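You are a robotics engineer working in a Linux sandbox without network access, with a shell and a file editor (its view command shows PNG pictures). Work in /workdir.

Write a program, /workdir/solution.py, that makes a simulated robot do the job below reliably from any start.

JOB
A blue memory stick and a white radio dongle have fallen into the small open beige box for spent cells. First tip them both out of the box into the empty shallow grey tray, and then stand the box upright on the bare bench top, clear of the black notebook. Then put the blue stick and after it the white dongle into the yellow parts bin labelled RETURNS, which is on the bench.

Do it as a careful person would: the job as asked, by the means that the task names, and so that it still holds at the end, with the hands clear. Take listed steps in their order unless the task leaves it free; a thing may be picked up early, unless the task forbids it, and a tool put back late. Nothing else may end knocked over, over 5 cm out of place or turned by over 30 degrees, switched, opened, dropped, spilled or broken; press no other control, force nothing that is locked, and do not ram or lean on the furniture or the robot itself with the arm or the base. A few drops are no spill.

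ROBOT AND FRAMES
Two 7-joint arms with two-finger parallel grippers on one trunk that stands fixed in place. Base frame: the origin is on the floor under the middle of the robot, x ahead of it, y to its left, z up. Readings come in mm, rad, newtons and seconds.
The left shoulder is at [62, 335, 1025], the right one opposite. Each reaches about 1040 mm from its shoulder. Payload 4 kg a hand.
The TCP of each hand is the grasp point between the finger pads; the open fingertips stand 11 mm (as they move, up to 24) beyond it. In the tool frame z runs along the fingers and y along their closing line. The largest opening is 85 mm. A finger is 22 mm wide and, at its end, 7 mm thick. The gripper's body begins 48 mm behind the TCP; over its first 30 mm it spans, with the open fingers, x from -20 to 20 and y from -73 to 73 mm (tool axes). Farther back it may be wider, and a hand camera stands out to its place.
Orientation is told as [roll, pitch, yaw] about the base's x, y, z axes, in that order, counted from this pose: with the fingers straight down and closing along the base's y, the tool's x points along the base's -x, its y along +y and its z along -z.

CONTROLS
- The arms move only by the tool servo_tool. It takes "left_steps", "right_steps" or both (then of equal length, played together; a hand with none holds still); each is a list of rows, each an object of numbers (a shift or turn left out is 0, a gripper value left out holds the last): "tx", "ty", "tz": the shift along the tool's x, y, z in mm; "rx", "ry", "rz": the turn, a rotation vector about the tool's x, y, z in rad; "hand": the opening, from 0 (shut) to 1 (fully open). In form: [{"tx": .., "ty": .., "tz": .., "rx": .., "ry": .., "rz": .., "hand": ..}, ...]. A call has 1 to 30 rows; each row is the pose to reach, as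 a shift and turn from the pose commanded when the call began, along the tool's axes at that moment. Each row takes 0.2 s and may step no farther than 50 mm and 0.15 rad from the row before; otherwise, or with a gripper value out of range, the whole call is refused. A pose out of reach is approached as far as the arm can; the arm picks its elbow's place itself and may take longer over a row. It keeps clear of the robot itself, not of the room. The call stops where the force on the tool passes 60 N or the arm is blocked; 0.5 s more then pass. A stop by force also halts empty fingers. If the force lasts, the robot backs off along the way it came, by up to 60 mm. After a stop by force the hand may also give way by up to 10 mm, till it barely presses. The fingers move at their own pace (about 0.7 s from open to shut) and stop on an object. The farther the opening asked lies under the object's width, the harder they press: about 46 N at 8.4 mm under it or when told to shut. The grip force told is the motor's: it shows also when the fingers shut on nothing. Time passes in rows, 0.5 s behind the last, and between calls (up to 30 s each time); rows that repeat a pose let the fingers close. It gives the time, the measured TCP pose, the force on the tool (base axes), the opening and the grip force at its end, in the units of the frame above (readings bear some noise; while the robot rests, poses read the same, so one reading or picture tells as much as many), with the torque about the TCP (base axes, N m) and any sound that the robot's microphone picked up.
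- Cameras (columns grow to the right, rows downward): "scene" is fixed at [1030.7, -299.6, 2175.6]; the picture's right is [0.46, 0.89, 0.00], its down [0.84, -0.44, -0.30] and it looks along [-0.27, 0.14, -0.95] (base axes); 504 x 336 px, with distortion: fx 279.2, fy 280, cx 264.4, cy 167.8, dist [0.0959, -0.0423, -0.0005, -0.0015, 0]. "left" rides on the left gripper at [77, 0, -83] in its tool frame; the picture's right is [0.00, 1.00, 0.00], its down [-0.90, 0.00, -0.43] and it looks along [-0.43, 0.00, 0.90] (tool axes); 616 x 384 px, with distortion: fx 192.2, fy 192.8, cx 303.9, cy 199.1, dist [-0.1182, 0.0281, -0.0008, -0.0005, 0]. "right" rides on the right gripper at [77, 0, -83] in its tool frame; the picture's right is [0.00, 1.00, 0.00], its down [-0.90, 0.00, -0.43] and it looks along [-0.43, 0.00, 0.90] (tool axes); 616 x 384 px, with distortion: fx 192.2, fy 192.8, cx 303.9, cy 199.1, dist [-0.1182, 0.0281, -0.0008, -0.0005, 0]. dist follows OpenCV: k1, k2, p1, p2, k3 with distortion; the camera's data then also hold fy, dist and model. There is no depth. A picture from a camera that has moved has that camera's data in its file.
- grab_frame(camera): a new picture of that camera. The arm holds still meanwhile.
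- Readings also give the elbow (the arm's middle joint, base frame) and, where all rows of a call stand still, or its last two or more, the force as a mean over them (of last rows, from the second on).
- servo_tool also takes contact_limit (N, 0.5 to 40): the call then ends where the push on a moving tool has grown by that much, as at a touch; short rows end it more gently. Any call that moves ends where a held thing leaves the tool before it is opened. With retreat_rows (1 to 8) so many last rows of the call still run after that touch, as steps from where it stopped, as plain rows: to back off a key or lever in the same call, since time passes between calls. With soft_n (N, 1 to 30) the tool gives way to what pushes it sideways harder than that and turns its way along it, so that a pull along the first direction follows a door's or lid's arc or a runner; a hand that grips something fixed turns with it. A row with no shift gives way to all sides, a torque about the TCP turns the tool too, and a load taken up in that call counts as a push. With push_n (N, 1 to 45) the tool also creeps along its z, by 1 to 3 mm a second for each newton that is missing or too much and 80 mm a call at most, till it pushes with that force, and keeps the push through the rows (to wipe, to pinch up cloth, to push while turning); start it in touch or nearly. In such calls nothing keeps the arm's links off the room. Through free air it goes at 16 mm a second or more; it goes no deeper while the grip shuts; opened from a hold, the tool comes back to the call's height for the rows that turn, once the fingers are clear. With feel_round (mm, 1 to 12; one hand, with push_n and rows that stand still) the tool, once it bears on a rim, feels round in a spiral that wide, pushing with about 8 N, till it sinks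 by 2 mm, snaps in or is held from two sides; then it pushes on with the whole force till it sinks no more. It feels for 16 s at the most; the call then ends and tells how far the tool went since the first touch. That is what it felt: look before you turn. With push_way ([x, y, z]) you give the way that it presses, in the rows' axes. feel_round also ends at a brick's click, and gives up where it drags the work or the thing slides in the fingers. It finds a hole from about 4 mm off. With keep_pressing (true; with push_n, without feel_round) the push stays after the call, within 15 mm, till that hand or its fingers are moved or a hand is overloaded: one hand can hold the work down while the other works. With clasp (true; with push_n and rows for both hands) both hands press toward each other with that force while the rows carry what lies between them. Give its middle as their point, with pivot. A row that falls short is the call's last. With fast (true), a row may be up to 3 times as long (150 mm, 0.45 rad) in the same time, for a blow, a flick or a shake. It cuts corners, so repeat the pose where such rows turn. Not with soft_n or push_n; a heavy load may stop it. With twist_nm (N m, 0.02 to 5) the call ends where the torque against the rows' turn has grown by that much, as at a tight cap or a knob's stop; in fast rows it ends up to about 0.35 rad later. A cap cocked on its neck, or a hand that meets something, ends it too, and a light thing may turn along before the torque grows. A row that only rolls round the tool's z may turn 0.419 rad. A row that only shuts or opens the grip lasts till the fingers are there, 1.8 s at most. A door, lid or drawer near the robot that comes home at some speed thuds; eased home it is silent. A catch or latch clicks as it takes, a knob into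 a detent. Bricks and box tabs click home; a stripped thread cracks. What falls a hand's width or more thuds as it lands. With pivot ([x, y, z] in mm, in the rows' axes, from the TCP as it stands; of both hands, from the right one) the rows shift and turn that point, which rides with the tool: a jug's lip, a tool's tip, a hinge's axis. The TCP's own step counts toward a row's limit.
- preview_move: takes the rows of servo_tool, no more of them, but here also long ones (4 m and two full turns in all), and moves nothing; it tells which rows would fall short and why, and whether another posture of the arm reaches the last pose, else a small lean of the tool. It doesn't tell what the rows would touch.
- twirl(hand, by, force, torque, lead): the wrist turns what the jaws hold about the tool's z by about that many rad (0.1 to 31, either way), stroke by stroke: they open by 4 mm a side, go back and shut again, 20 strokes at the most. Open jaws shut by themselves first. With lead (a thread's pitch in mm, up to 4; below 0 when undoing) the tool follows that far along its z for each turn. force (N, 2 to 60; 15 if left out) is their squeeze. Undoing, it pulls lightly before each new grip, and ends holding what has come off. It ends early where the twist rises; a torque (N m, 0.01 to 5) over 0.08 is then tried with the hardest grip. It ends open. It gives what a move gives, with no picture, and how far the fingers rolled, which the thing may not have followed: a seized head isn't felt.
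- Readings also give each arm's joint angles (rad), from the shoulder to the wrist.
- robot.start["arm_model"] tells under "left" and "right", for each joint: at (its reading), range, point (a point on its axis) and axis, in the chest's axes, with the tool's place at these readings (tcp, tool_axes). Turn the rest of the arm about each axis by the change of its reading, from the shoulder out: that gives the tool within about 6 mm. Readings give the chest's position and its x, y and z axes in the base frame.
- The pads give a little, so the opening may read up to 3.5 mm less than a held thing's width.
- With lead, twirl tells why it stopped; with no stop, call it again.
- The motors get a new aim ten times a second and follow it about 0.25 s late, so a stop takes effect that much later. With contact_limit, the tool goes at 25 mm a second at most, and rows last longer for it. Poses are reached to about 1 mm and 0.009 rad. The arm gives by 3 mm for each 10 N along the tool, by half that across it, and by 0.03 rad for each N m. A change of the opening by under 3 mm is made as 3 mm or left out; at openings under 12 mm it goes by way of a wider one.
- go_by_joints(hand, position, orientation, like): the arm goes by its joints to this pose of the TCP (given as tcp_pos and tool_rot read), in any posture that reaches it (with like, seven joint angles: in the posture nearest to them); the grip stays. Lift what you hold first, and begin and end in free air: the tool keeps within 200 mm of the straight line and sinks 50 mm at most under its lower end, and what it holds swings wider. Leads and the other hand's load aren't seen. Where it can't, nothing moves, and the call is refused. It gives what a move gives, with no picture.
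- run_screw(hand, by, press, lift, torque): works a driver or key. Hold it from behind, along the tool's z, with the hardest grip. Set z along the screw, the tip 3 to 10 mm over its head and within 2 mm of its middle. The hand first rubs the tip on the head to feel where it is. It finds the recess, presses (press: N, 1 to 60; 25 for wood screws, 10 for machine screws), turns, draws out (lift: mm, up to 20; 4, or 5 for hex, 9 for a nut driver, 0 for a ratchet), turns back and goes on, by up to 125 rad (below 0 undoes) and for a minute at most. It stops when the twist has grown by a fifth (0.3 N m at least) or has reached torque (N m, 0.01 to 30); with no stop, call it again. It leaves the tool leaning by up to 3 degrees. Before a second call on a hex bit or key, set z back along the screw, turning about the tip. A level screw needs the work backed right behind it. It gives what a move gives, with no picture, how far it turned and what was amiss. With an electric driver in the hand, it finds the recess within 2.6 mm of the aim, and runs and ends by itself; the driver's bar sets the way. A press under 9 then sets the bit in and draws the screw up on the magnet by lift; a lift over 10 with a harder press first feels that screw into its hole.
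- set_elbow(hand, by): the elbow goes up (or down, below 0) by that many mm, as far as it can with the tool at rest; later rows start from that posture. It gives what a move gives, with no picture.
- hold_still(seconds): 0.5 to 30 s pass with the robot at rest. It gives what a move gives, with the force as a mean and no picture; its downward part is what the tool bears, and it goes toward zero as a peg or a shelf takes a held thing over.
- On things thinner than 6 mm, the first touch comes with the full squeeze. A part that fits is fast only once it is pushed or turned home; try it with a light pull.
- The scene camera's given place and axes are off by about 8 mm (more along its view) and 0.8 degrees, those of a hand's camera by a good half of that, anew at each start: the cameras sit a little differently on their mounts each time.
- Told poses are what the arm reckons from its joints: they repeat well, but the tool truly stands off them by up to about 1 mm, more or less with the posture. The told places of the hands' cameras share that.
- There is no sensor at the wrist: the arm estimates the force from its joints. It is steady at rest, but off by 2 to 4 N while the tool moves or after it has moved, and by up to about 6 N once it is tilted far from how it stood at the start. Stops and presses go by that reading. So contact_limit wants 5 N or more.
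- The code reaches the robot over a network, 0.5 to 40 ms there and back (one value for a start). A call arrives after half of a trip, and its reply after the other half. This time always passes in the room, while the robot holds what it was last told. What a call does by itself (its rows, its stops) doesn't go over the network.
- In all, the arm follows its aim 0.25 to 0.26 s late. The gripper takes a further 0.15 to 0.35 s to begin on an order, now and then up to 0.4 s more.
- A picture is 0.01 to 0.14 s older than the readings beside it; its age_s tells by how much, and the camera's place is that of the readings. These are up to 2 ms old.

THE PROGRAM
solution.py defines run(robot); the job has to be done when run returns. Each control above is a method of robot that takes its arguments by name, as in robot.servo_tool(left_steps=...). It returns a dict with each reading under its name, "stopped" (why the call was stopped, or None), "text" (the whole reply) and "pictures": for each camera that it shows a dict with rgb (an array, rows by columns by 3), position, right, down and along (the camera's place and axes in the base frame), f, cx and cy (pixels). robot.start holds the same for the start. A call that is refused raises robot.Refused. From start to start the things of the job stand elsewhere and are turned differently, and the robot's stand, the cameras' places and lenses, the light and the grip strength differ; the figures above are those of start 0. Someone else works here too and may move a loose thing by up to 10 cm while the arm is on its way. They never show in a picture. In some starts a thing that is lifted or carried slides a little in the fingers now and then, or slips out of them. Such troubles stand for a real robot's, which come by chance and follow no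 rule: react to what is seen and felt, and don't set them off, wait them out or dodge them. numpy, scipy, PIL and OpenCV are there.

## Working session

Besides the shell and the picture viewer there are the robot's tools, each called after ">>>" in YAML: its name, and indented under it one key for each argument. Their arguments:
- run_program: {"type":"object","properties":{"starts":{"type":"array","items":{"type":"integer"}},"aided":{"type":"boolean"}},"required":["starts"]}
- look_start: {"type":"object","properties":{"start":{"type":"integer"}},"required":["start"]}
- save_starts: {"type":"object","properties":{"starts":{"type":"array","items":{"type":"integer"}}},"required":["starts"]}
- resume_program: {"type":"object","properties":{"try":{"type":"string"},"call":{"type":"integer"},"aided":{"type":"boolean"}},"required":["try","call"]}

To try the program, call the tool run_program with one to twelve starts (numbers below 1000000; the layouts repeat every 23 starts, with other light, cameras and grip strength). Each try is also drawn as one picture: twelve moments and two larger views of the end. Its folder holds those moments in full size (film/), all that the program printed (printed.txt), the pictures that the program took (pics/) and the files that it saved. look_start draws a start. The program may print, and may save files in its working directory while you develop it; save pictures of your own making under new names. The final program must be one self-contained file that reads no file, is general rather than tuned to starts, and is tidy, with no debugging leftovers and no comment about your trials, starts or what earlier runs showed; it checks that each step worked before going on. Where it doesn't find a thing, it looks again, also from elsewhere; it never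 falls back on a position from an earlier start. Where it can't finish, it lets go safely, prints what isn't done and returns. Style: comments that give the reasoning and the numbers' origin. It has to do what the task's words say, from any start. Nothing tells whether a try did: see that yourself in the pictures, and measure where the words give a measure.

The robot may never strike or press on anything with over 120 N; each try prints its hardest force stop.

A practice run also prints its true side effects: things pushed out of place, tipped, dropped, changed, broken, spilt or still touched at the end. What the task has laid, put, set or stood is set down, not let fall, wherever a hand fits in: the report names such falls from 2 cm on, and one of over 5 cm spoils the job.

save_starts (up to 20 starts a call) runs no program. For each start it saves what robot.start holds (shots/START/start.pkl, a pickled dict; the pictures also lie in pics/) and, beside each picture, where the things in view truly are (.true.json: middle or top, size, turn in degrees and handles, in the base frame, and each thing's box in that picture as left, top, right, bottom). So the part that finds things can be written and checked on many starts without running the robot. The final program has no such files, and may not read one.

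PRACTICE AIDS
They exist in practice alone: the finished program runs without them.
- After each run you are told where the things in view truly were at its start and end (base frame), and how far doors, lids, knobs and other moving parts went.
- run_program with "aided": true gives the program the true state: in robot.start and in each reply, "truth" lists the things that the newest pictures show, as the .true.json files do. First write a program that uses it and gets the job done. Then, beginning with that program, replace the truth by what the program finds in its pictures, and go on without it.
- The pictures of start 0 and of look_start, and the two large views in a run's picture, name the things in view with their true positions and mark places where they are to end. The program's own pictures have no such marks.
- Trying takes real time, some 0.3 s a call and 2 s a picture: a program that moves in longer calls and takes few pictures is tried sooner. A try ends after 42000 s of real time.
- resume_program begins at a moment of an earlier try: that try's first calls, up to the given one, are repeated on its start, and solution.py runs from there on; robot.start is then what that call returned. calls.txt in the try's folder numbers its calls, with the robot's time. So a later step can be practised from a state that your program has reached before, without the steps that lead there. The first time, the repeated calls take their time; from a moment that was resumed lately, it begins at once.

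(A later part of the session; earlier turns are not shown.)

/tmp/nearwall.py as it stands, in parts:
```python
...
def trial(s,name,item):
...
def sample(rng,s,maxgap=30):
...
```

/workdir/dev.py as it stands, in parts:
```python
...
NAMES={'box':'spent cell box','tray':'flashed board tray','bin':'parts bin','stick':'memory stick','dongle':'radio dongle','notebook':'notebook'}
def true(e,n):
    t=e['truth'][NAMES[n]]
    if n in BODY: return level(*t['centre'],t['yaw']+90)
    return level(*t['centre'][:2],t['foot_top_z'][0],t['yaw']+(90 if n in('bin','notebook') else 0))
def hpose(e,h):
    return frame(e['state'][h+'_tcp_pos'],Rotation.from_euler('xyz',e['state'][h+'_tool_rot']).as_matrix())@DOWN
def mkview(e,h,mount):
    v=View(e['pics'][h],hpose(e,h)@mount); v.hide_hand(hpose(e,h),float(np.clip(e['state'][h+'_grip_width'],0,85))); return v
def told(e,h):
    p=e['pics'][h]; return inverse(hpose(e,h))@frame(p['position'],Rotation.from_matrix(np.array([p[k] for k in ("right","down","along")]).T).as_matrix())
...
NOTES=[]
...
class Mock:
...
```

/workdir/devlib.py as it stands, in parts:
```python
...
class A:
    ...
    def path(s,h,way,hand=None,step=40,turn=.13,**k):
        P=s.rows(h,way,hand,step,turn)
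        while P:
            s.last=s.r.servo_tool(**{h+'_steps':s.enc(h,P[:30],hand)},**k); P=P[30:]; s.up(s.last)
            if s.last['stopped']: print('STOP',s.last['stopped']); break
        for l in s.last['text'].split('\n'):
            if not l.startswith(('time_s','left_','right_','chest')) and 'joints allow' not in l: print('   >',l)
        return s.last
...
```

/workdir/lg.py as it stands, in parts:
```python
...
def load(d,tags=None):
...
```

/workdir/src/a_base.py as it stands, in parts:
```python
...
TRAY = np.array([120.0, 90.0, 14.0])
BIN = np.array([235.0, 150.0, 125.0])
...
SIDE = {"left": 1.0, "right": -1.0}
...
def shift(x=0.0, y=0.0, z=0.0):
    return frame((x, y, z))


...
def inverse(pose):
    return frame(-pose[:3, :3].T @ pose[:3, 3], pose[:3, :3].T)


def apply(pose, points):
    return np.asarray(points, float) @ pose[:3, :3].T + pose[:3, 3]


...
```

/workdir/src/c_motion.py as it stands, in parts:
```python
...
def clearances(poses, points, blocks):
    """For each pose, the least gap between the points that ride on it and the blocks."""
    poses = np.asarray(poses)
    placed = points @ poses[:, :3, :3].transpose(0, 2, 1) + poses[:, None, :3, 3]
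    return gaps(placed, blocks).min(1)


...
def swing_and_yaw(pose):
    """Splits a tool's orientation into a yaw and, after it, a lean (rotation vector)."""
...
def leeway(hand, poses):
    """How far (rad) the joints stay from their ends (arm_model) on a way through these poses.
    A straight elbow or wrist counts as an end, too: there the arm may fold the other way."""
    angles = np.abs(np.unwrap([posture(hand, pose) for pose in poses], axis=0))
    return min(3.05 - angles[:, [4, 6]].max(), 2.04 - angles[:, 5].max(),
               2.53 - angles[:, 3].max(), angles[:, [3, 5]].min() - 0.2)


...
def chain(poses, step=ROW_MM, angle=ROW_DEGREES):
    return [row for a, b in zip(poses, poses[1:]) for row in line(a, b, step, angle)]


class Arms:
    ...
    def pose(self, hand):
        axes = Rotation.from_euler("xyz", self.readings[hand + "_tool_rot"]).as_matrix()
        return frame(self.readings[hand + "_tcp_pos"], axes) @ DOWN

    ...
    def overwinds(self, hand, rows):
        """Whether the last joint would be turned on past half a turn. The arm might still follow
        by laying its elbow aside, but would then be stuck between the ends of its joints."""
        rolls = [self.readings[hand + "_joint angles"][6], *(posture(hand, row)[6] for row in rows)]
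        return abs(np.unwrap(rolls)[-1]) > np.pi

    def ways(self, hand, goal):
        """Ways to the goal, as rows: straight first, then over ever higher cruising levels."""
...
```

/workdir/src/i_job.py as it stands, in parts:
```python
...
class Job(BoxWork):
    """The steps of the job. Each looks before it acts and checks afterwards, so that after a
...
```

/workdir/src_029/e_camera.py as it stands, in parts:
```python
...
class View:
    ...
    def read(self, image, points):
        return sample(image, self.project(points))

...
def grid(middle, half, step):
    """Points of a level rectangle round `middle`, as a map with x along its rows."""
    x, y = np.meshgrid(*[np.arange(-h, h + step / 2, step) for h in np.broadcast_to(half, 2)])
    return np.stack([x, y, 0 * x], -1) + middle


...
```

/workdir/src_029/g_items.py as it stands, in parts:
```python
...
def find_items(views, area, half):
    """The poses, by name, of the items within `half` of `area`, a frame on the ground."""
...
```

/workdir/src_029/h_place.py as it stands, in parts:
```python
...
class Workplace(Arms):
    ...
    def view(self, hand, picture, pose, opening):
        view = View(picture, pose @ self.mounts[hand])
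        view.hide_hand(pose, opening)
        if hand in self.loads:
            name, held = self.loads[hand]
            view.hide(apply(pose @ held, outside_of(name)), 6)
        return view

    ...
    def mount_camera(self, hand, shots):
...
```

```bash
cd /workdir && cat > /tmp/nw3.py <<'EOF'
import sys
sys.path.insert(0,'/tmp'); sys.path.insert(0,'/workdir')
import nearwall, dev
from nearwall import *
rng=np.random.default_rng(0)
want={(1,583),(2,617),(14,610),(21,560),(10,553)}
def route(self,hand,goal,points,blocks,then=(),margin=15.0):
    start=self.pose(hand); ends=[min(margin,*clearances([start,goal],points,[b])-2.0) for b in blocks]; o=[]
    for rows in self.ways(hand,goal):
        dense=chain([start]+rows,12.0,4.0)
        c=[clearances(dense,points,[b]).min()-e for b,e in zip(blocks,ends)]
        o.append(f"{min(c):.0f}/{int(np.argmin(c))}/{int(self.overwinds(hand,dense))}/{leeway(hand,rows):.2f}")
    print('  yaw',round(swing_and_yaw(goal)[1]),' '.join(o)); N[0]+=1
    if N[0]>2: raise StopIteration
    return None
dev.Job.route=route
for k in range(138):
    s=k%23; name,item,g=sample(rng,s)
    if (s,int(round(item[0,3]))) not in want: continue
    print(s,name,item[:2,3].round()); N=[0]
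    try: trial(s,name,item)
    except StopIteration: pass
EOF
python3 /tmp/nw3.py
```

```text
10 stick [553. -80.]
  yaw 64 -16/2/1/-0.64 -2/2/1/-0.72 -8/2/1/-0.73 -13/2/1/-0.74 -17/2/1/-0.77 -20/2/1/-0.80 -16/2/0/0.31 -2/2/0/-0.09 -8/2/0/-0.16 -13/2/0/-0.23 -17/2/0/-0.32 -20/2/0/-0.42
  yaw 64 -16/2/1/-0.64 -2/2/1/-0.71 -9/2/1/-0.73 -13/2/1/-0.74 -17/2/1/-0.77 -20/2/1/-0.80 -16/2/0/0.31 -2/2/0/-0.09 -9/2/0/-0.16 -13/2/0/-0.23 -17/2/0/-0.32 -20/2/0/-0.42
  yaw 64 -17/2/1/-0.64 -3/2/1/-0.71 -10/2/1/-0.73 -13/2/1/-0.74 -17/2/1/-0.77 -21/2/1/-0.80 -17/2/0/0.31 -3/2/0/-0.09 -10/2/0/-0.16 -13/2/0/-0.23 -17/2/0/-0.32 -21/2/0/-0.42
2 stick [617. -93.]
  yaw -112 7/2/0/0.14 -9/2/0/-0.07 -11/2/0/-0.14 -13/2/0/-0.20 -14/2/0/-0.30 -18/2/0/-0.40
  yaw -112 9/1/0/0.14 -5/2/0/-0.07 -6/2/0/-0.14 -9/2/0/-0.20 -11/2/0/-0.30 -13/2/0/-0.40
  yaw -112 9/1/0/0.14 -6/2/0/-0.07 -8/2/0/-0.14 -11/2/0/-0.20 -13/2/0/-0.30 -15/2/0/-0.40
1 dongle [ 583. -185.]
  yaw 165 -7/2/0/0.33 -4/2/0/-0.10 -13/2/0/-0.17 -20/2/0/-0.24 -26/2/0/-0.33 -29/2/0/-0.44
  yaw 165 -7/2/0/0.33 -4/2/0/-0.10 -13/2/0/-0.17 -20/2/0/-0.24 -26/2/0/-0.33 -29/2/0/-0.44
  yaw 165 -8/2/0/0.33 -5/2/0/-0.10 -14/2/0/-0.17 -21/2/0/-0.24 -27/2/0/-0.33 -30/2/0/-0.44
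2 dongle [ 617. -111.]
  yaw 71 -21/2/1/-0.86 -17/2/1/-0.93 -19/2/1/-0.95 -22/2/1/-0.97 -26/2/1/-1.00 -27/2/1/-1.04 -21/2/0/0.15 -17/2/0/-0.06 -19/2/0/-0.12 -22/2/0/-0.19 -26/2/0/-0.28 -27/2/0/-0.38
  yaw 71 -21/2/1/-0.86 -18/2/1/-0.93 -19/2/1/-0.95 -22/2/1/-0.97 -26/2/1/-1.00 -27/2/1/-1.04 -21/2/0/0.15 -18/2/0/-0.06 -19/2/0/-0.12 -22/2/0/-0.19 -26/2/0/-0.28 -27/2/0/-0.38
  yaw 71 -21/2/1/-0.86 -17/2/1/-0.93 -20/2/1/-0.95 -21/2/1/-0.97 -26/2/1/-1.00 -28/2/1/-1.04 -21/2/0/0.15 -17/2/0/-0.06 -20/2/0/-0.12 -21/2/0/-0.19 -26/2/0/-0.28 -28/2/0/-0.38
14 dongle [ 610. -291.]
  yaw -146 -9/2/0/0.32 1/2/0/-0.11 -8/2/0/-0.17 -14/2/0/-0.24 -20/2/0/-0.34 -24/2/0/-0.44
  yaw -146 -9/2/0/0.32 1/2/0/-0.11 -8/2/0/-0.17 -14/2/0/-0.24 -20/2/0/-0.34 -24/2/0/-0.44
  yaw -146 -8/2/0/0.32 2/2/0/-0.11 -7/2/0/-0.17 -14/2/0/-0.24 -20/2/0/-0.34 -24/2/0/-0.44
21 stick [ 560. -118.]
  yaw 160 -15/2/0/0.34 2/2/0/-0.07 -9/2/0/-0.14 -15/2/0/-0.21 -21/2/0/-0.30 -26/2/0/-0.40
  yaw 160 -15/2/0/0.34 3/2/0/-0.07 -8/2/0/-0.14 -14/2/0/-0.21 -20/2/0/-0.30 -25/2/0/-0.40
  yaw 160 -14/2/0/0.34 3/2/0/-0.07 -8/2/0/-0.14 -15/2/0/-0.21 -21/2/0/-0.30 -25/2/0/-0.40
```

>>> run_program:
  starts: [119,120]
  aided: true

```text
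start 119: the program ran to its end; ended at 456 s after 257 calls; force stops 0; side effects: none; picture: runs/030_start119/film.png
truly, at the start (base frame, mm): spent cell box middle [530.0, 250.0, 953.0], turned 0.0 degrees; flashed board tray middle [530.0, 83.0, 917.0], turned -98.0 degrees; bench top top [680.0, -40.0, 910.0], turned -90.0 degrees; memory stick middle [528.0, 250.0, 931.0], turned -90.0 degrees; parts bin middle [489.0, -125.0, 972.0], turned -113.0 degrees; radio dongle middle [526.0, 250.0, 939.0], turned -90.0 degrees; notebook middle [540.0, 260.0, 916.0], turned -90.0 degrees; case lid middle [695.0, -100.0, 945.0], turned -90.0 degrees; field case middle [695.0, -100.0, 927.0], turned -90.0 degrees
truly, at the end (base frame, mm): spent cell box middle [516.0, 446.0, 940.0], turned -75.0 degrees; flashed board tray middle [530.0, 83.0, 917.0], turned -98.0 degrees; bench top top [680.0, -40.0, 910.0], turned -90.0 degrees; memory stick middle [438.0, -86.0, 918.0], turned 17.0 degrees; parts bin middle [489.0, -125.0, 972.0], turned -113.0 degrees; radio dongle middle [536.0, -125.0, 923.0], turned -119.0 degrees; microfibre cloth middle [613.0, 708.0, 921.0], its own corners [[503.0, 801.0, 922.0], [518.0, 604.0, 921.0], [716.0, 618.0, 921.0], [701.0, 815.0, 921.0]], 100% lying open; soldering iron middle [720.0, -521.0, 949.0], turned -90.0 degrees; iron rest middle [720.0, -538.0, 937.0], turned -90.0 degrees; radio board middle [732.0, 492.0, 918.0], turned -88.0 degrees; mug middle [800.0, 640.0, 967.0], turned 110.0 degrees; radio board middle [732.0, 418.0, 918.0], turned -93.0 degrees
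truly, parts that move: flash button slides from 0 (shut) to 2 (open) mm: -0 at the start, -0 to -0 on the way, -0 at the end; start button slides from 0 (shut) to 2 (open) mm: -0 at the start, -0 to -0 on the way, -0 at the end; sweep button slides from 0 (shut) to 2 (open) mm: -0 at the start, -0 to -0 on the way, -0 at the end; analyser switch turns from -12 (shut) to 12 (open) degrees: -12 at the start, -12 to -12 on the way, -12 at the end; fan switch turns from -12 (shut) to 12 (open) degrees: -12 at the start, -12 to -12 on the way, -12 at the end
Setback: the dongle does not show in the bin.
Traceback (most recent call last):
  File "solution.py", line 1754, in run
    job.persist(*steps[0][1:])
    ~~~~~~~~~~~^^^^^^^^^^^^^^^
  File "solution.py", line 1716, in persist
    return step(*arguments)
  File "solution.py", line 1701, in put_in_bin
    if not self.loads and not self.take_item(name):
                              ~~~~~~~~~~~~~~^^^^^^
  File "solution.py", line 1682, in take_item
    others = self.search(name)
  File "solution.py", line 1670, in search
    raise Trouble(f"I can't find the {name}")
<run_path>.Trouble: I can't find the dongle
Stopped: I can't find the dongle. Not done: put the dongle into the bin.

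start 120: the program ran to its end; ended at 337 s after 187 calls; force stops 0; side effects: none; picture: runs/030_start120/film.png
truly, at the start (base frame, mm): spent cell box middle [530.0, 200.0, 953.0], turned 0.0 degrees; flashed board tray middle [578.0, -31.0, 917.0], turned -14.0 degrees; bench top top [680.0, -90.0, 910.0], turned -90.0 degrees; parts bin middle [460.0, -375.0, 972.0], turned 26.0 degrees; radio dongle middle [526.0, 200.0, 939.0], turned -90.0 degrees; notebook middle [540.0, 210.0, 916.0], turned -90.0 degrees; case lid middle [695.0, -150.0, 945.0], turned -90.0 degrees
truly, at the end (base frame, mm): spent cell box middle [535.0, 392.0, 940.0], turned -75.0 degrees; flashed board tray middle [578.0, -31.0, 917.0], turned -14.0 degrees; bench top top [680.0, -90.0, 910.0], turned -90.0 degrees; memory stick middle [504.0, -422.0, 918.0], turned -103.0 degrees; parts bin middle [460.0, -375.0, 972.0], turned 26.0 degrees; radio dongle middle [467.0, -347.0, 918.0], turned 157.0 degrees; microfibre cloth middle [613.0, 658.0, 921.0], its own corners [[503.0, 751.0, 922.0], [518.0, 554.0, 921.0], [716.0, 568.0, 921.0], [701.0, 765.0, 921.0]], 100% lying open; soldering iron middle [720.0, -571.0, 949.0], turned -90.0 degrees; iron rest middle [720.0, -588.0, 937.0], turned -90.0 degrees; mug middle [800.0, 590.0, 967.0], turned 110.0 degrees; radio board middle [732.0, 442.0, 918.0], turned -88.0 degrees
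truly, parts that move: flash button slides from 0 (shut) to 2 (open) mm: -0 at the start, -0 to -0 on the way, -0 at the end; start button slides from 0 (shut) to 2 (open) mm: -0 at the start, -0 to -0 on the way, -0 at the end; sweep button slides from 0 (shut) to 2 (open) mm: -0 at the start, -0 to -0 on the way, -0 at the end; analyser switch turns from -12 (shut) to 12 (open) degrees: -12 at the start, -12 to -12 on the way, -12 at the end; mode dial turns from -55 (shut) to 55 (open) degrees: -55 at the start, -55 to -55 on the way, -55 at the end
The job is done.
```

```bash
cd /workdir && grep -n -i "pinch\|closed\|down\|place\|slip\|SETBACK\|dongle" runs/030_start119/notes.txt | cut -c1-170 | tail -32; ls runs/030_start119/pics | tail -50 | tr '\n' ' '; cat src/g_items.py
```

```text
65:[101] down True 0.51
76:[128] dongle strength 0.53
78:[128] see dongle [0.57, 0.02, -0.54] slope/roll [0.0, 90.0] [914.0, 933.0]
79:[131] pinch stick 0 6 31.0 18.0
80:[134] closed 14.5 17.8 19.8
81:[137] place 11.37 [-61.1, 15.0, 38.13, 0.11, 0.23, -0.87]
83:[140] down -1.49
85:[148] dongle strength 0.06
87:[148] SEE dongle none [520.0, 65.0, 923.0]
91:[163] dongle strength 0.53
93:[163] see dongle [0.9, 0.1, -0.49] slope/roll [0.0, 90.0] [914.0, 933.0]
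94:[166] pinch dongle 0 6 22.13 9.13
95:[169] closed 5.63 8.8 29.3
96:[172] place 12.14 [40.73, 15.0, 41.17, 0.28, 0.13, -2.26]
98:[175] down -0.77
100:[183] dongle strength 0.25
102:[183] SEE dongle none [536.0, -125.0, 923.0]
103:[183] SETBACK the dongle does not show in the bin
113:[201] dongle strength 0.01
115:[201] SEE dongle none [536.0, -125.0, 923.0]
117:[206] dongle strength 0.15
119:[206] SEE dongle none [536.0, -125.0, 923.0]
121:[215] dongle strength 0.0
123:[215] SEE dongle none [536.0, -125.0, 923.0]
125:[224] dongle strength 0.04
127:[224] SEE dongle none [536.0, -125.0, 923.0]
129:[233] dongle strength 0.01
131:[233] SEE dongle none [536.0, -125.0, 923.0]
133:[242] dongle strength 0.03
135:[242] SEE dongle none [536.0, -125.0, 923.0]
137:[252] dongle strength 0.02
139:[252] SEE dongle none [536.0, -125.0, 923.0]
236_right.json 236_right.png 238_right.json 238_right.png 241_right.json 241_right.png 243_right.json 243_right.png 245_right.json 245_right.png 247_right.json 247_right.png 251_right.json 251_right.png 253_right.json 253_right.png 255_right.json 255_right.png 257_right.json 257_right.png 260_right.json 260_right.png 262_right.json 262_right.png 264_right.json 264_right.png 267_right.json 267_right.png 270_right.json 270_right.png 272_right.json 272_right.png 274_right.json 274_right.png 276_right.json 276_right.png 281_right.json 281_right.png 283_right.json 283_right.png 285_right.json 285_right.png 287_right.json 287_right.png 288_scene.json 288_scene.png 289_left.json 289_left.png 290_right.json 290_right.png 

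# ---------------------------------------------------------------------------------------------
# Finding the stick and the dongle. They may lie flat, on edge, or aslant on something.
# ---------------------------------------------------------------------------------------------
# The faces of a block by its `corners`, each anticlockwise from outside; the -x face comes first.
FACES = np.array([[0, 1, 3, 2], [4, 6, 7, 5], [0, 4, 5, 1],
                  [2, 3, 7, 6], [0, 2, 6, 4], [1, 5, 7, 3]])


def plug_corners(name, end=1):
    return corners(PLUG[name], (end * (BODY[name][0] + PLUG[name][0]) / 2, 0, 0))


def disc(width):
    return cv2.getStructuringElement(cv2.MORPH_ELLIPSE, (width, width))


def blueness(view):
    """Blue's excess over the other colours, in units of the room's brightness. The room is
    mostly grey, so its median colour gives the white balance."""
    pixels = view.rgb[view.clear > 0] + 8
    usual = np.median(pixels / pixels[:, 1:2], 0) * np.median(pixels[:, 1])
    red, green, blue = ((cv2.GaussianBlur(view.rgb, None, 0.6) + 8) / usual).transpose(2, 0, 1)
    return np.clip(blue - 1.15 * np.maximum(red, green), 0, 0.6)


def paleness(view):
    """The weakest of the three colours: high on white, low on grey, blue and yellow alike."""
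    return cv2.GaussianBlur(view.rgb, None, 0.6).min(2) + 8


def whiteness(view, near):
    """The excess of paleness over the ground round a place, in units of the ground's. What is
    wider than 30 mm, as glare is, counts as ground."""
    points, pale = grid(near, 35, 1.5).reshape(-1, 3), paleness(view)
    if view.sees(points).sum() < 200:
        return 0 * pale
    width = int(30 * view.focal[0] / np.linalg.norm(near - view.pose[:3, 3])) | 1
    broad = cv2.morphologyEx(cv2.GaussianBlur(pale, None, 2), cv2.MORPH_OPEN, disc(width))
    usual, top = np.percentile(view.read(pale, points)[view.sees(points)], [55, 96]).tolist()
    return np.clip(np.minimum(pale, top) / np.maximum(broad, usual) - 1.05, 0, 2)


def face_sums(view, running, shapes, faces):
    """The sums of an image over each face that is turned to the camera. `running` holds the
    image's running sums along its rows, so a walk round a face's edges adds up its inside."""
    starts = view.project(shapes)[:, faces]
    sides = np.roll(starts, -1, 2) - starts
    places = starts[..., None, :] + sides[..., None, :] * (np.arange(12)[:, None] + 0.5) / 12
    places = np.clip(places - [0.5, 0], 0, np.subtract(running.shape[1::-1], 1))
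    values = sample(running, places.reshape(len(shapes), -1, 2)).reshape(*places.shape[:-1], -1)
    facing = ((starts + sides / 2)[..., 0] * sides[..., 1]).sum(2) < 0
    return -(values.mean(3) * sides[..., 1:]).sum(2) * facing[..., None]


def fit_item(name, views, images, weights, near, ground):
    """The pose at which an item's faces, each with a level of its own, best explain the images
    of its colour, and how strongly it shows there. `weights` is 0 where it may be hidden."""
    running = []
    for view, image, weight in zip(views, images, weights):
        layers = cv2.GaussianBlur(np.dstack([image * weight, weight]).astype(np.float32), None, 0.6)
        rows = np.cumsum(layers, 1)
        # Counted from the item's own column, the sums stay small and smooth round it.
        running.append(rows - rows[:, [int(np.clip(view.project(near)[0], 0, rows.shape[1] - 1))]])
    shape = np.vstack([corners(BODY[name] - 0.6), plug_corners(name)])  # less its rounded edges
    faces = FACES if name == "stick" else np.vstack([FACES, FACES[1:] + 8])

    def placed(x):
        """x holds shifts along x and y, the lowest corner's height, and yaw, slope and roll."""
        axes = Rotation.from_euler("ZYX", x[:, 3:], degrees=True).as_matrix()
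        points = shape @ axes.transpose(0, 2, 1)
        middle = np.c_[near[:2] + x[:, :2], ground + 0.3 + x[:, 2] - points[:, :8, 2].min(1)]
        return points + middle[:, None], axes, middle

    def sums(x):
        points = placed(x)[0]
        return np.array([face_sums(v, r, points, faces) for v, r in zip(views, running)]).T

    def cost(x):
        colour, area = np.maximum(sums(x.T), 0)
        # Most often an item rests on a face; that decides where the pictures hardly do.
        lean, lift = np.hypot(x[4], wrap(x[5], 90)), np.maximum(np.abs(x[2]) - 1, 0)
        doubt = 0.02 * np.tanh(lean / 10) + 0.02 * np.tanh(lift / 3)
        return -(np.minimum(colour, 2 * area) ** 2 / (area + 15)).sum((0, 2)) * (1 - doubt)

    resting = [[(-1.5, 1.5), (-2, 2), (roll - 2, roll + 2)] for roll in (0, 90)]
    aslant = [[(-1.5, 15), (-40, 40), (roll - 50, roll + 50)] for roll in (0, 90)]
    headings = [(-10, 190)] if name == "stick" else [(-10, 190), (170, 370)]
    fits = [optimize.differential_evolution(
        cost, [(-22, 22), (-22, 22), lifts, yaws, slopes, rolls], popsize=10, maxiter=80, tol=5e-4,
        recombination=0.9, seed=0, polish=False, vectorized=True, updating="deferred")
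        for yaws in headings for lifts, slopes, rolls in resting + aslant]
    best = min(fits, key=lambda fit: fit.fun).x[None]
    _, axes, middle = placed(best)
    colour, area = sums(best)[:, :6].sum((1, 2, 3))
    return frame(middle[0], axes[0]), colour / (area + 50)


def strongest_patch(views, images, plane, allowed):
    """Where most of the images, redrawn on a plane of 1.5 mm cells, show a bright patch that is
    between 4 and 30 mm wide."""
    drawn = []
    for view, image in zip(views, images):
        wide = cv2.morphologyEx(view.read(image, plane), cv2.MORPH_OPEN, np.ones((3, 3)))
        patches = cv2.morphologyEx(wide, cv2.MORPH_TOPHAT, disc(21)) * view.sees(plane)
        drawn.append(cv2.GaussianBlur(patches, None, 6))
    votes = np.sqrt(np.maximum(drawn, 0)).sum(0) * allowed
    return plane[np.unravel_index(np.argmax(votes), votes.shape)]


def find_items(views, area, half):
    """The poses, by name, of the items within `half` of `area`, a frame on the ground."""
    local = grid([0, 0, 8], np.add(half, 30), 1.5)
    plane, allowed = apply(area, local), (np.abs(local[..., :2]) <= half).all(-1)
    views = [view for view in copy.deepcopy(views) if view.sees(plane)[allowed].any()]
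    if not views:
        return {}
    found, blues = {}, [blueness(view) for view in views]

    # Either item may lie under the other, so the other's colour tells nothing about it.
    near = strongest_patch(views, blues, plane, allowed)
    weights = [view.clear * ((whiteness(view, near) < 0.3) | (blue > 0.05))
               for view, blue in zip(views, blues)]
    stick, strength = fit_item("stick", views, blues, weights, near, area[2, 3])
    dbg("stick strength", strength)  # dev
    if strength > 0.08:         # about 0.55 on the stick, 0.2 on its edge, 0 without it
        found["stick"] = stick
        for view, end in itertools.product(views, (-1, 1)):
            view.hide(apply(stick, plug_corners("stick", end)), 1)      # its plug shines white

    pales = [np.log(paleness(view)) for view in views]
    pales = [np.maximum(pale, np.median(view.read(pale, plane)[allowed & view.sees(plane)]))
             for view, pale in zip(views, pales)]
    near = strongest_patch(views, pales, plane, allowed)
    whites = [whiteness(view, near) for view in views]
    weights = [view.clear * (blue < 0.1) for view, blue in zip(views, blues)]
    dongle, strength = fit_item("dongle", views, whites, weights, near, area[2, 3])
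    dbg("dongle strength", strength)  # dev
    if strength > 0.25:
        found["dongle"] = dongle
    return found
```

```bash
cd /workdir && sed -n '72,104p' runs/030_start119/notes.txt | cut -c1-170; ls runs/030_start119/pics | sed -n '60,100p' | grep png | tr '\n' ' '; python3 - <<'EOF'
from dev import *
L=lg.load('runs/030_start119',tags=['inbin'])
print([(e['n'] if 'n' in e else None,e['tag'],list(e['pics'])) for e in L if e['pics'] and e['tag']=='inbin'])
es=[e for e in L if e['tag']=='inbin' and e['pics']]
ims=[cv2.resize(e['pics']['right']['rgb'][60:300,150:470],None,fx=2,fy=2,interpolation=cv2.INTER_CUBIC) for e in es[-4:]]
cv2.imwrite('m1.png',np.vstack([np.hstack(ims[:2]),np.hstack(ims[2:])])[...,::-1])
EOF
```

```text
left_force: [1.4, 0.4, 2.0]
left_
[128] see tray [0.39, -0.58, 0.5] -0.33
[128] stick strength 0.55
[128] dongle strength 0.53
[128] see stick [0.53, -1.03, -0.72] slope/roll [0.0, 0.0] [914.0, 922.0]
[128] see dongle [0.57, 0.02, -0.54] slope/roll [0.0, 90.0] [914.0, 933.0]
[131] pinch stick 0 6 31.0 18.0
[134] closed 14.5 17.8 19.8
[137] place 11.37 [-61.1, 15.0, 38.13, 0.11, 0.23, -0.87]
[138] binfit 13441.0 0.5 0.23
[140] down -1.49
[148] stick strength 0.42
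[148] dongle strength 0.06
[148] see stick [1.9, -1.02, 0.89] slope/roll [0.0, -17.0] [914.0, 922.0]
[148] SEE dongle none [520.0, 65.0, 923.0]
[153] see bin [-0.6, -0.3, -0.5] -0.66
[163] see tray [0.31, -0.63, 0.55] -0.36
[163] stick strength 0.0
[163] dongle strength 0.53
[163] SEE stick none [438.0, -86.0, 918.0]
[163] see dongle [0.9, 0.1, -0.49] slope/roll [0.0, 90.0] [914.0, 933.0]
[166] pinch dongle 0 6 22.13 9.13
[169] closed 5.63 8.8 29.3
[172] place 12.14 [40.73, 15.0, 41.17, 0.28, 0.13, -2.26]
[173] binfit 17442.0 1.43 0.34
[175] down -0.77
[183] stick strength 0.39
[183] dongle strength 0.25
[183] see stick [2.52, -0.95, 3.42] slope/roll [9.0, -13.0] [914.0, 922.0]
[183] SEE dongle none [536.0, -125.0, 923.0]
[183] SETBACK the dongle does not show in the bin
[190] see bin [-0.59, -0.31, -0.45] -0.56
119_left.png 130_left.png 132_left.png 138_right.png 140_right.png 144_right.png 147_right.png 150_right.png 152_right.png 163_right.png 172_right.png 174_right.png 178_right.png 180_right.png 184_right.png 186_right.png 188_right.png 190_right.png 202_right.png 211_right.png 213_right.png [(146, 'inbin', ['right']), (148, 'inbin', ['right']), (181, 'inbin', ['right']), (183, 'inbin', ['right']), (204, 'inbin', ['right']), (206, 'inbin', ['right'])]
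```

View /workdir/m1.png

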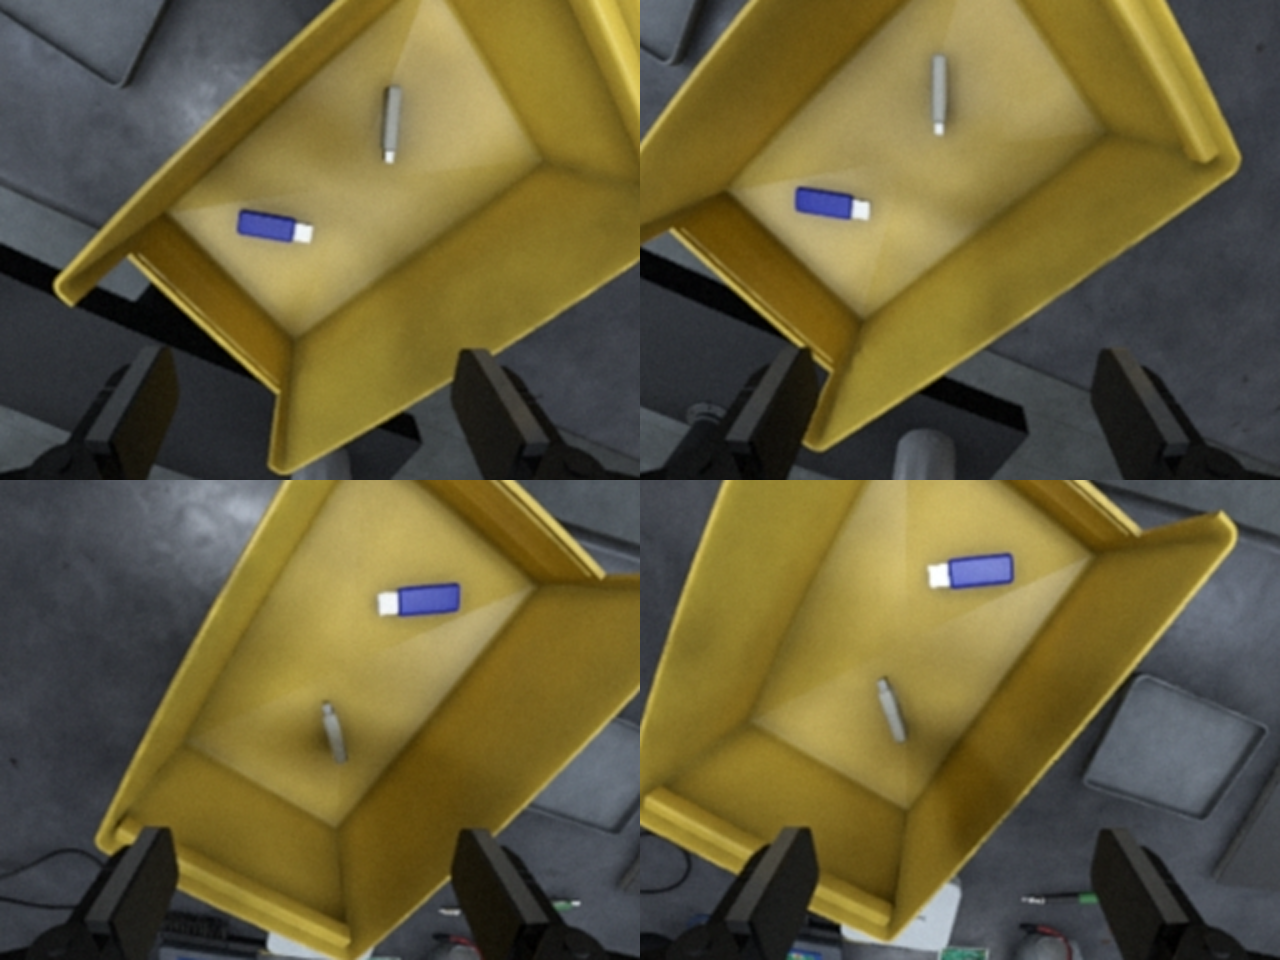

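```bash
cd /workdir && cat lg.py; cat src/z_spy.py | head -70; for r in $(ls runs | cut -c1-3 | sort -u); do echo -n "$r:$(ls runs/${r}_*/log.pkl 2>/dev/null | wc -l) "; done; echo; cat una.py; du -sh runs; df -h /workdir | tail -1
```

```text
import pickle,glob,sys,re,cv2,numpy as np
def load(d,tags=None):
    L=pickle.load(open(d+'/log.pkl','rb')); F=[f for f in sorted(glob.glob(d+'/pics/*.png')) if '/000_' not in f]; k=0
    for e in L:
        for c,p in e['pics'].items():
            if e['name']=='start': f=f'{d}/pics/000_{c}.png'
            else: f=F[k]; k+=1; assert c in f.split('/')[-1],(f,c)
            p['file']=f; p['cam']=c
            if tags is None or e['tag'] in tags: p['rgb']=cv2.imread(f)[...,::-1].copy()
    return L
if __name__=='__main__':
    for d in sys.argv[1:]:
        print('==',d)
        for e in pickle.load(open(d+'/log.pkl','rb')):
            x=[l for l in e['text'].split('\n') if not l.startswith(('stops so far','time_s','left_','right_','chest','taken')) and 'joints allow' not in l]
            if x: print(e['n'],e['name'],re.sub(r'row [\d, ]{8,}','rows ',' | '.join(x))[:260])
        print(open(d+'/notes.txt').read())


# ======================= development only =======================
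import pickle as _pk, time as _time, traceback as _tb
class Spy:
    def __init__(s,r):
        s.r=r; s.start=r.start; s.Refused=r.Refused; s.log=[]; s.T={}; s.state={}; s.tag=''; s.n=0; s.note(r.start,'start',{})
    def note(s,rep,name,k):
        s.seen={t['name']:t for t in rep.get('truth',[])}; s.T.update(s.seen)
        if 'time_s' in rep: s.state={a:b for a,b in rep.items() if a not in('pictures','truth','text','arm_model')}
        if name!='preview_move':
            s.log.append(dict(n=getattr(s,'n',0),name=name,tag=s.tag,state=s.state,seen=s.seen,truth=dict(s.T),stopped=rep.get('stopped'),text=rep.get('text'),opts={a:b for a,b in k.items() if 'steps' not in a},
              pics={c:{a:b for a,b in p.items() if a!='rgb'} for c,p in rep['pictures'].items()}))
        elif 'fall short' in rep['text']: s.log.append(dict(n=s.n,name=name,tag=s.tag,text=rep['text'],pics={}))
    def __getattr__(s,name):
        f=getattr(s.r,name)
        def g(**k):
            s.n+=1; rep=f(**k); s.note(rep,name,k); return rep
        return g
_run=run
def run(robot):
    global SPY
    SPY=Spy(robot); t0=_time.process_time()
    try: _run(SPY)
    finally:
        _pk.dump(SPY.log,open('log.pkl','wb')); open('notes.txt','w').write('\n'.join(NOTES)+f'\ncpu {_time.process_time()-t0:.0f}\n')
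NOTES=[]
def dbg(*a):
    if 'SPY' in globals(): NOTES.append(f"[{SPY.n}] "+' '.join(str(np.round(x,2).tolist()) if isinstance(x,(np.ndarray,float,np.floating)) else str(x) for x in a))
NAMES={'box':'spent cell box','tray':'flashed board tray','bin':'parts bin','stick':'memory stick','dongle':'radio dongle','notebook':'notebook'}
def check(n,p):
    t=SPY.T.get(NAMES[n])
    if p is None: dbg('SEE',n,'none',*([t['centre']] if t else []))
    elif t is None: dbg('see',n,p[:3,3])
    elif n in BODY: dbg('see',n,p[:3,3]-t['centre'],'slope/roll',Rotation.from_matrix(p[:3,:3]).as_euler('ZYX',degrees=True)[1:].round(),t['foot_top_z'])
    else: dbg('see',n,p[:3,3]-[*t['centre'][:2],t['foot_top_z'][0]],wrap(yaw_of(p)-t['yaw']-(90 if n in('bin','notebook') else 0),360 if n=='bin' else 180))
def check_held(p,score,a):
    t=SPY.T.get(NAMES['box'])
    dbg('held',score,a[0],*([apply(p,[0,0,30])-t['centre'],np.degrees(np.arccos(p[2,2]))-t['tilt']] if t else []))
003:0 004:0 005:0 006:0 007:2 008:1 009:2 010:12 011:2 012:4 013:6 014:1 015:10 016:10 017:1 018:1 019:10 020:12 021:12 022:2 023:3 024:12 025:0 026:0 027:0 028:0 029:0 030:2 
# views of an unaided try, rebuilt from its pictures
import json,glob,cv2,numpy as np
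from dev import *
MOUNT=frame([77,0,-83],Rotation.from_matrix(np.array([[0,1,0],[-0.9,0,-0.43],[-0.43,0,0.9]]).T).as_matrix())
def shot(f,opening=85.):
    p=json.load(open(f[:-4]+'.json')); p['rgb']=cv2.imread(f)[...,::-1].copy()
    cam=frame(p['position'],Rotation.from_matrix(np.array([p[k] for k in ("right","down","along")]).T).as_matrix())
    return p,cam@inverse(MOUNT),opening
def survey(d,n=4):
    j=Job(Mock({})); F={h:sorted(f for f in glob.glob(f'{d}/pics/*_{h}.png') if '/000_' not in f)[:n] for h in SIDE}
    sh={h:[shot(f) for f in F[h]] for h in SIDE}
    for h in SIDE: j.mount_camera(h,sh[h])
    return j,[j.view(h,*s) for h in SIDE for s in sh[h]]
2.7G	runs
/dev/vda        252G  4.5G   77G   6% /
```

```bash
cd /workdir && cat > /tmp/ev_items.py <<'EOF'
# usage: ev_items.py variant tag globs...   -> dongle strength and error for each group of views
import sys,os
sys.path.insert(0,'/workdir'); os.chdir('/workdir')
import dev
from dev import *
p=float(sys.argv[1]); tag=sys.argv[2]
def paleness(view):
    rgb=cv2.GaussianBlur(view.rgb,None,0.6)+8
    return rgb.min(2)*(rgb.min(2)/rgb.max(2))**p
dev.paleness=paleness
out=[]
for d in sorted(sum((glob.glob(g) for g in sys.argv[3:]),[])):
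    try: L=lg.load(d,tags=['survey',tag])
    except Exception as x: print(d,'skip'); continue
    sh={h:[(e['pics'][h],hpose(e,h),85.) for e in L if e['tag']=='survey' and h in e['pics']][:4] for h in SIDE}
    if min(map(len,sh.values()))<3: continue
    j=Job(Mock(L[0]['state'])); groups=[]; last=-9
    for e in L:
        if e['tag']==tag and e['pics'] and e['name']=='grab_frame':
            if e['n']-last>3: groups.append([])
            groups[-1].append(e); last=e['n']
    for g in groups:
        h=list(g[0]['pics'])[0]; e=g[-1]
        if h not in SIDE or len(g)<2 or 30<e['state'][h+'_grip_width']<75: continue
        if h not in j.mounts: j.mount_camera(h,sh[h])
        views=[mkview(x,h,j.mounts[h]) for x in g]; NOTES.clear(); T=e['truth'][NAMES['dongle']]
        if tag=='inbin': area,half=true(e,'bin')@shift(z=4),BIN[:2]/2-8
        elif tag=='items': area,half=true(e,'tray')@shift(z=4),TRAY[:2]/2
        f=find_items(views,area,half); s=float([n for n in NOTES if 'dongle' in n][0].split()[-1])
        inside=(np.abs(apply(inverse(area),T['centre'])[:2])<half).all()
        err=np.linalg.norm(f['dongle'][:3,3]-T['centre']) if 'dongle' in f else -1
        out.append((d,e['n'],inside,s,err,T['centre'][2]))
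pickle.dump(out,open(f'/tmp/ev_{tag}_{p}.pkl','wb'))
print('with',sorted(o[3] for o in out if o[2])); print('without',sorted(o[3] for o in out if not o[2]))
print('errors',sorted(round(float(o[4]),1) for o in out if o[2]))
EOF
export OMP_NUM_THREADS=1
(timeout 570 python3 /tmp/ev_items.py 0 inbin 'runs/030_*' 'runs/024_*' 'runs/021_*' 'runs/020_*' > /tmp/o0.txt 2>&1 &) ; timeout 570 python3 /tmp/ev_items.py 1 inbin 'runs/030_*' 'runs/024_*' 'runs/021_*' 'runs/020_*' > /tmp/o1.txt 2>&1; sleep 5; cat /tmp/o0.txt /tmp/o1.txt
```

```text
with [0.15, 0.18, 0.26, 0.35, 0.38, 0.44, 0.47, 0.49, 0.49, 0.52, 0.52, 0.52, 0.53, 0.57, 0.59, 0.6, 0.61, 0.62, 0.62, 0.63, 0.64, 0.64, 0.69, 0.69, 0.7, 0.7, 0.73, 0.79, 0.81, 0.82, 0.87, 0.87, 0.88, 0.92, 0.94, 1.04]
without [0.01, 0.02, 0.02, 0.02, 0.02, 0.03, 0.03, 0.04, 0.04, 0.04, 0.04, 0.05, 0.05, 0.05, 0.06, 0.06, 0.06, 0.06, 0.06, 0.06, 0.06, 0.06, 0.07, 0.07, 0.07, 0.08, 0.08, 0.08, 0.1, 0.1, 0.1, 0.11, 0.15, 0.16, 0.19, 0.19, 0.19, 0.27]
errors [-1.0, -1.0, 0.5, 0.6, 0.8, 0.8, 0.9, 0.9, 1.1, 1.1, 1.4, 1.5, 1.7, 2.5, 3.2, 4.7, 4.7, 4.8, 5.7, 5.8, 6.0, 6.2, 6.3, 6.8, 7.4, 7.6, 7.6, 7.8, 8.5, 9.0, 9.3, 9.8, 9.9, 10.7, 13.2, 13.7]
with [0.79, 0.81, 0.97, 1.16, 1.19, 1.26, 1.29, 1.3, 1.32, 1.41, 1.42, 1.45, 1.5, 1.51, 1.51, 1.52, 1.54, 1.56, 1.56, 1.57, 1.6, 1.62, 1.62, 1.64, 1.65, 1.67, 1.7, 1.71, 1.72, 1.73, 1.74, 1.74, 1.75, 1.76, 1.77, 1.77]
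without [0.06, 0.11, 0.11, 0.11, 0.11, 0.12, 0.14, 0.14, 0.17, 0.18, 0.18, 0.18, 0.22, 0.22, 0.22, 0.23, 0.24, 0.24, 0.26, 0.28, 0.3, 0.32, 0.32, 0.33, 0.34, 0.35, 0.36, 0.36, 0.36, 0.38, 0.38, 0.39, 0.41, 0.45, 0.46, 0.59, 0.61, 0.65]
errors [0.2, 0.5, 0.5, 0.7, 0.8, 0.8, 0.8, 0.9, 1.0, 1.2, 1.2, 1.2, 1.3, 1.3, 1.4, 1.5, 1.6, 1.6, 1.6, 1.8, 1.8, 1.8, 2.0, 2.1, 2.1, 2.3, 2.8, 3.1, 4.1, 5.5, 7.5, 7.8, 8.5, 8.9, 9.9, 11.3]
```

```bash
cd /workdir && cat > /tmp/neut.py <<'EOF'
import sys,os
sys.path.insert(0,'/workdir'); os.chdir('/workdir')
from dev import *
O=pickle.load(open('/tmp/ev_inbin_0.0.pkl','rb')); O1=pickle.load(open('/tmp/ev_inbin_1.0.pkl','rb'))
top=sorted([o for o in O if not o[2]],key=lambda o:-o[3])[:4]+sorted([o for o in O1 if not o[2]],key=lambda o:-o[3])[:3]+sorted([o for o in O if o[2]],key=lambda o:o[3])[2:7]
ims=[]
for d,n,ins,s,err,z in top:
    L=lg.load(d,tags=['inbin']); e=[e for e in L if e['n']==n and e['pics']][0]; h=list(e['pics'])[0]
    v=mkview(e,h,told(e,h)); pl=apply(true(e,'bin'),grid([0,0,8],np.array([125,80]),1.0))
    im=np.dstack([v.read(v.rgb[...,c].astype(np.float32),pl) for c in range(3)])
    if im.shape[0]>im.shape[1]: im=im.transpose(1,0,2)
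    b=cv2.GaussianBlur(im,None,0.6)+8; ne=b.min(2)/b.max(2)
    print(d[5:],n,ins,s,np.percentile(ne[20:-20,20:-20],[5,50,90,95,99]).round(2))
    ims.append(np.vstack([im,np.dstack([np.clip((ne-0.4)/0.6,0,1)*255]*3)]).astype(np.uint8))
cv2.imwrite('m1.png',np.vstack([np.hstack(ims[k:k+4]) for k in (0,4,8)])[...,::-1])
EOF
python3 /tmp/neut.py
```

```text
020_start74 138 False 0.27 [0.34 0.45 0.5  0.53 0.75]
020_start70 126 False 0.19 [0.31 0.4  0.47 0.5  0.75]
024_start92 143 False 0.19 [0.33 0.39 0.45 0.49 0.77]
024_start93 166 False 0.19 [0.36 0.43 0.51 0.54 0.76]
024_start92 143 False 0.65 [0.33 0.39 0.45 0.49 0.77]
024_start94 187 False 0.61 [0.3  0.38 0.45 0.48 0.79]
020_start74 138 False 0.59 [0.34 0.45 0.5  0.53 0.75]
024_start85 181 True 0.26 [0.29 0.42 0.48 0.59 0.79]
021_start79 162 True 0.35 [0.4  0.49 0.56 0.64 0.89]
021_start72 163 True 0.38 [0.35 0.51 0.56 0.66 0.95]
024_start91 181 True 0.44 [0.42 0.53 0.59 0.7  0.95]
020_start65 185 True 0.47 [0.39 0.48 0.58 0.71 0.92]
```

View /workdir/m1.png

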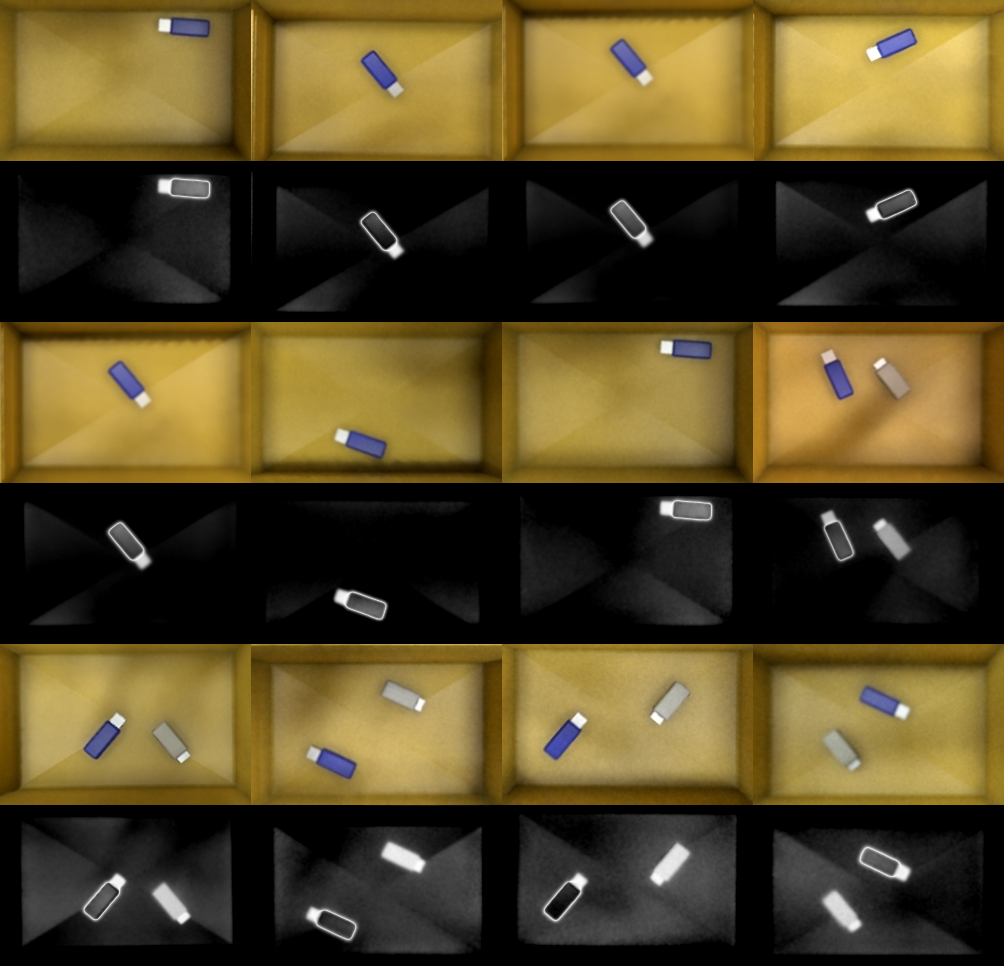

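```bash
cd /workdir && grep -n "def hide\b" -A12 src/e_camera.py; grep -n "def grid" -A8 src/*.py; grep -n "def read\|def sees" -A8 src/e_camera.py; grep -n "def yellowness" -A16 src/f_things.py; grep -n "np.median" src/*.py
```

```text
46:    def hide(self, points, margin):
47-        """Rules out what lies behind the hull of these points, and `margin` pixels round it."""
48-        hull = cv2.convexHull(self.project(points).round().astype(np.int32))
49-        cv2.fillConvexPoly(self.clear, hull, 0)
50-        cv2.polylines(self.clear, [hull], True, 0, 2 * margin)
51-
52-    def hide_hand(self, pose, opening):
53-        """Rules out the camera's own hand: the palm (from 45 mm back) and each finger."""
54-        own = hand_points(opening)
55-        own = own[(own[:, 2] > -85) & (np.abs(own[:, 0]) < 25)]
56-        palm = own[:, 2] < -45
57-        for part in (palm, own[:, 1] > 38 * palm, -own[:, 1] > 38 * palm):
58-            self.hide(apply(pose, own[part]), 4)
src/e_camera.py:84:def grid(middle, half, step):
src/e_camera.py-85-    """Points of a level rectangle round `middle`, as a map with x along its rows."""
src/e_camera.py-86-    x, y = np.meshgrid(*[np.arange(-h, h + step / 2, step) for h in np.broadcast_to(half, 2)])
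src/e_camera.py-87-    return np.stack([x, y, 0 * x], -1) + middle
src/e_camera.py-88-
src/e_camera.py-89-
src/e_camera.py-90-def climb(score, steps, start=None, precision=0.02):
src/e_camera.py-91-    """The numbers at which `score` is highest, and that score; `steps` are the first steps."""
src/e_camera.py-92-    start = np.zeros(len(steps)) if start is None else start
60:    def read(self, image, points):
61-        return sample(image, self.project(points))
62-
63:    def sees(self, points):
64-        return self.read(self.clear, points) > 0.99
65-
66-    def astride(self, image, edges, count, width):
67-        """The image's values `width` pixels to the left and to the right of `count` places on
68-        each edge, left and right as on a map, for one who walks along the edge."""
69-        share = (np.arange(count)[:, None] + 0.5) / count
70-        places = edges[:, :1] + share * (edges[:, 1:] - edges[:, :1])
71-        pixels = self.project(places)
195:def yellowness(view):
196-    """1 on yellow and on what yellow encloses, -1 on what is clearly not yellow, and 0 where that
197-    is in doubt or the view is blocked."""
198-    red, green, blue = cv2.GaussianBlur(view.rgb, None, 0.8).transpose(2, 0, 1)
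199-    # This share is about 0.5 on the bin, 0.25 where it gleams and on cardboard, 0 on grey things.
200-    share = (np.minimum(red, green) - blue) / (np.maximum(red, green) + 20)
201-    yellow, grey = ndimage.binary_fill_holes(share > 0.33), share < 0.17
202-    return np.where(yellow, view.clear, -view.clear * grey)
203-
204-
205-def fit_bin(views, guesses):
206-    """The pose, near one of the guesses, at which the bin's shape covers most that is yellow and
207-    least that is not. With it come that gain and the area covered, both in pixels."""
208-    images = [cv2.merge([image, np.abs(image)]) for image in map(yellowness, views)]
209-    faces = bin_faces()
210-
211-    def cover(pose):
src/f_things.py:132:            usual = np.median(view.read(view.rgb, around)[grey], 0)
src/f_things.py:136:    return np.median(ratios, 0) if len(ratios) else np.zeros(3)
src/g_items.py:23:    usual = np.median(pixels / pixels[:, 1:2], 0) * np.median(pixels[:, 1])
src/g_items.py:133:    pales = [np.maximum(pale, np.median(view.read(pale, plane)[allowed & view.sees(plane)]))
```

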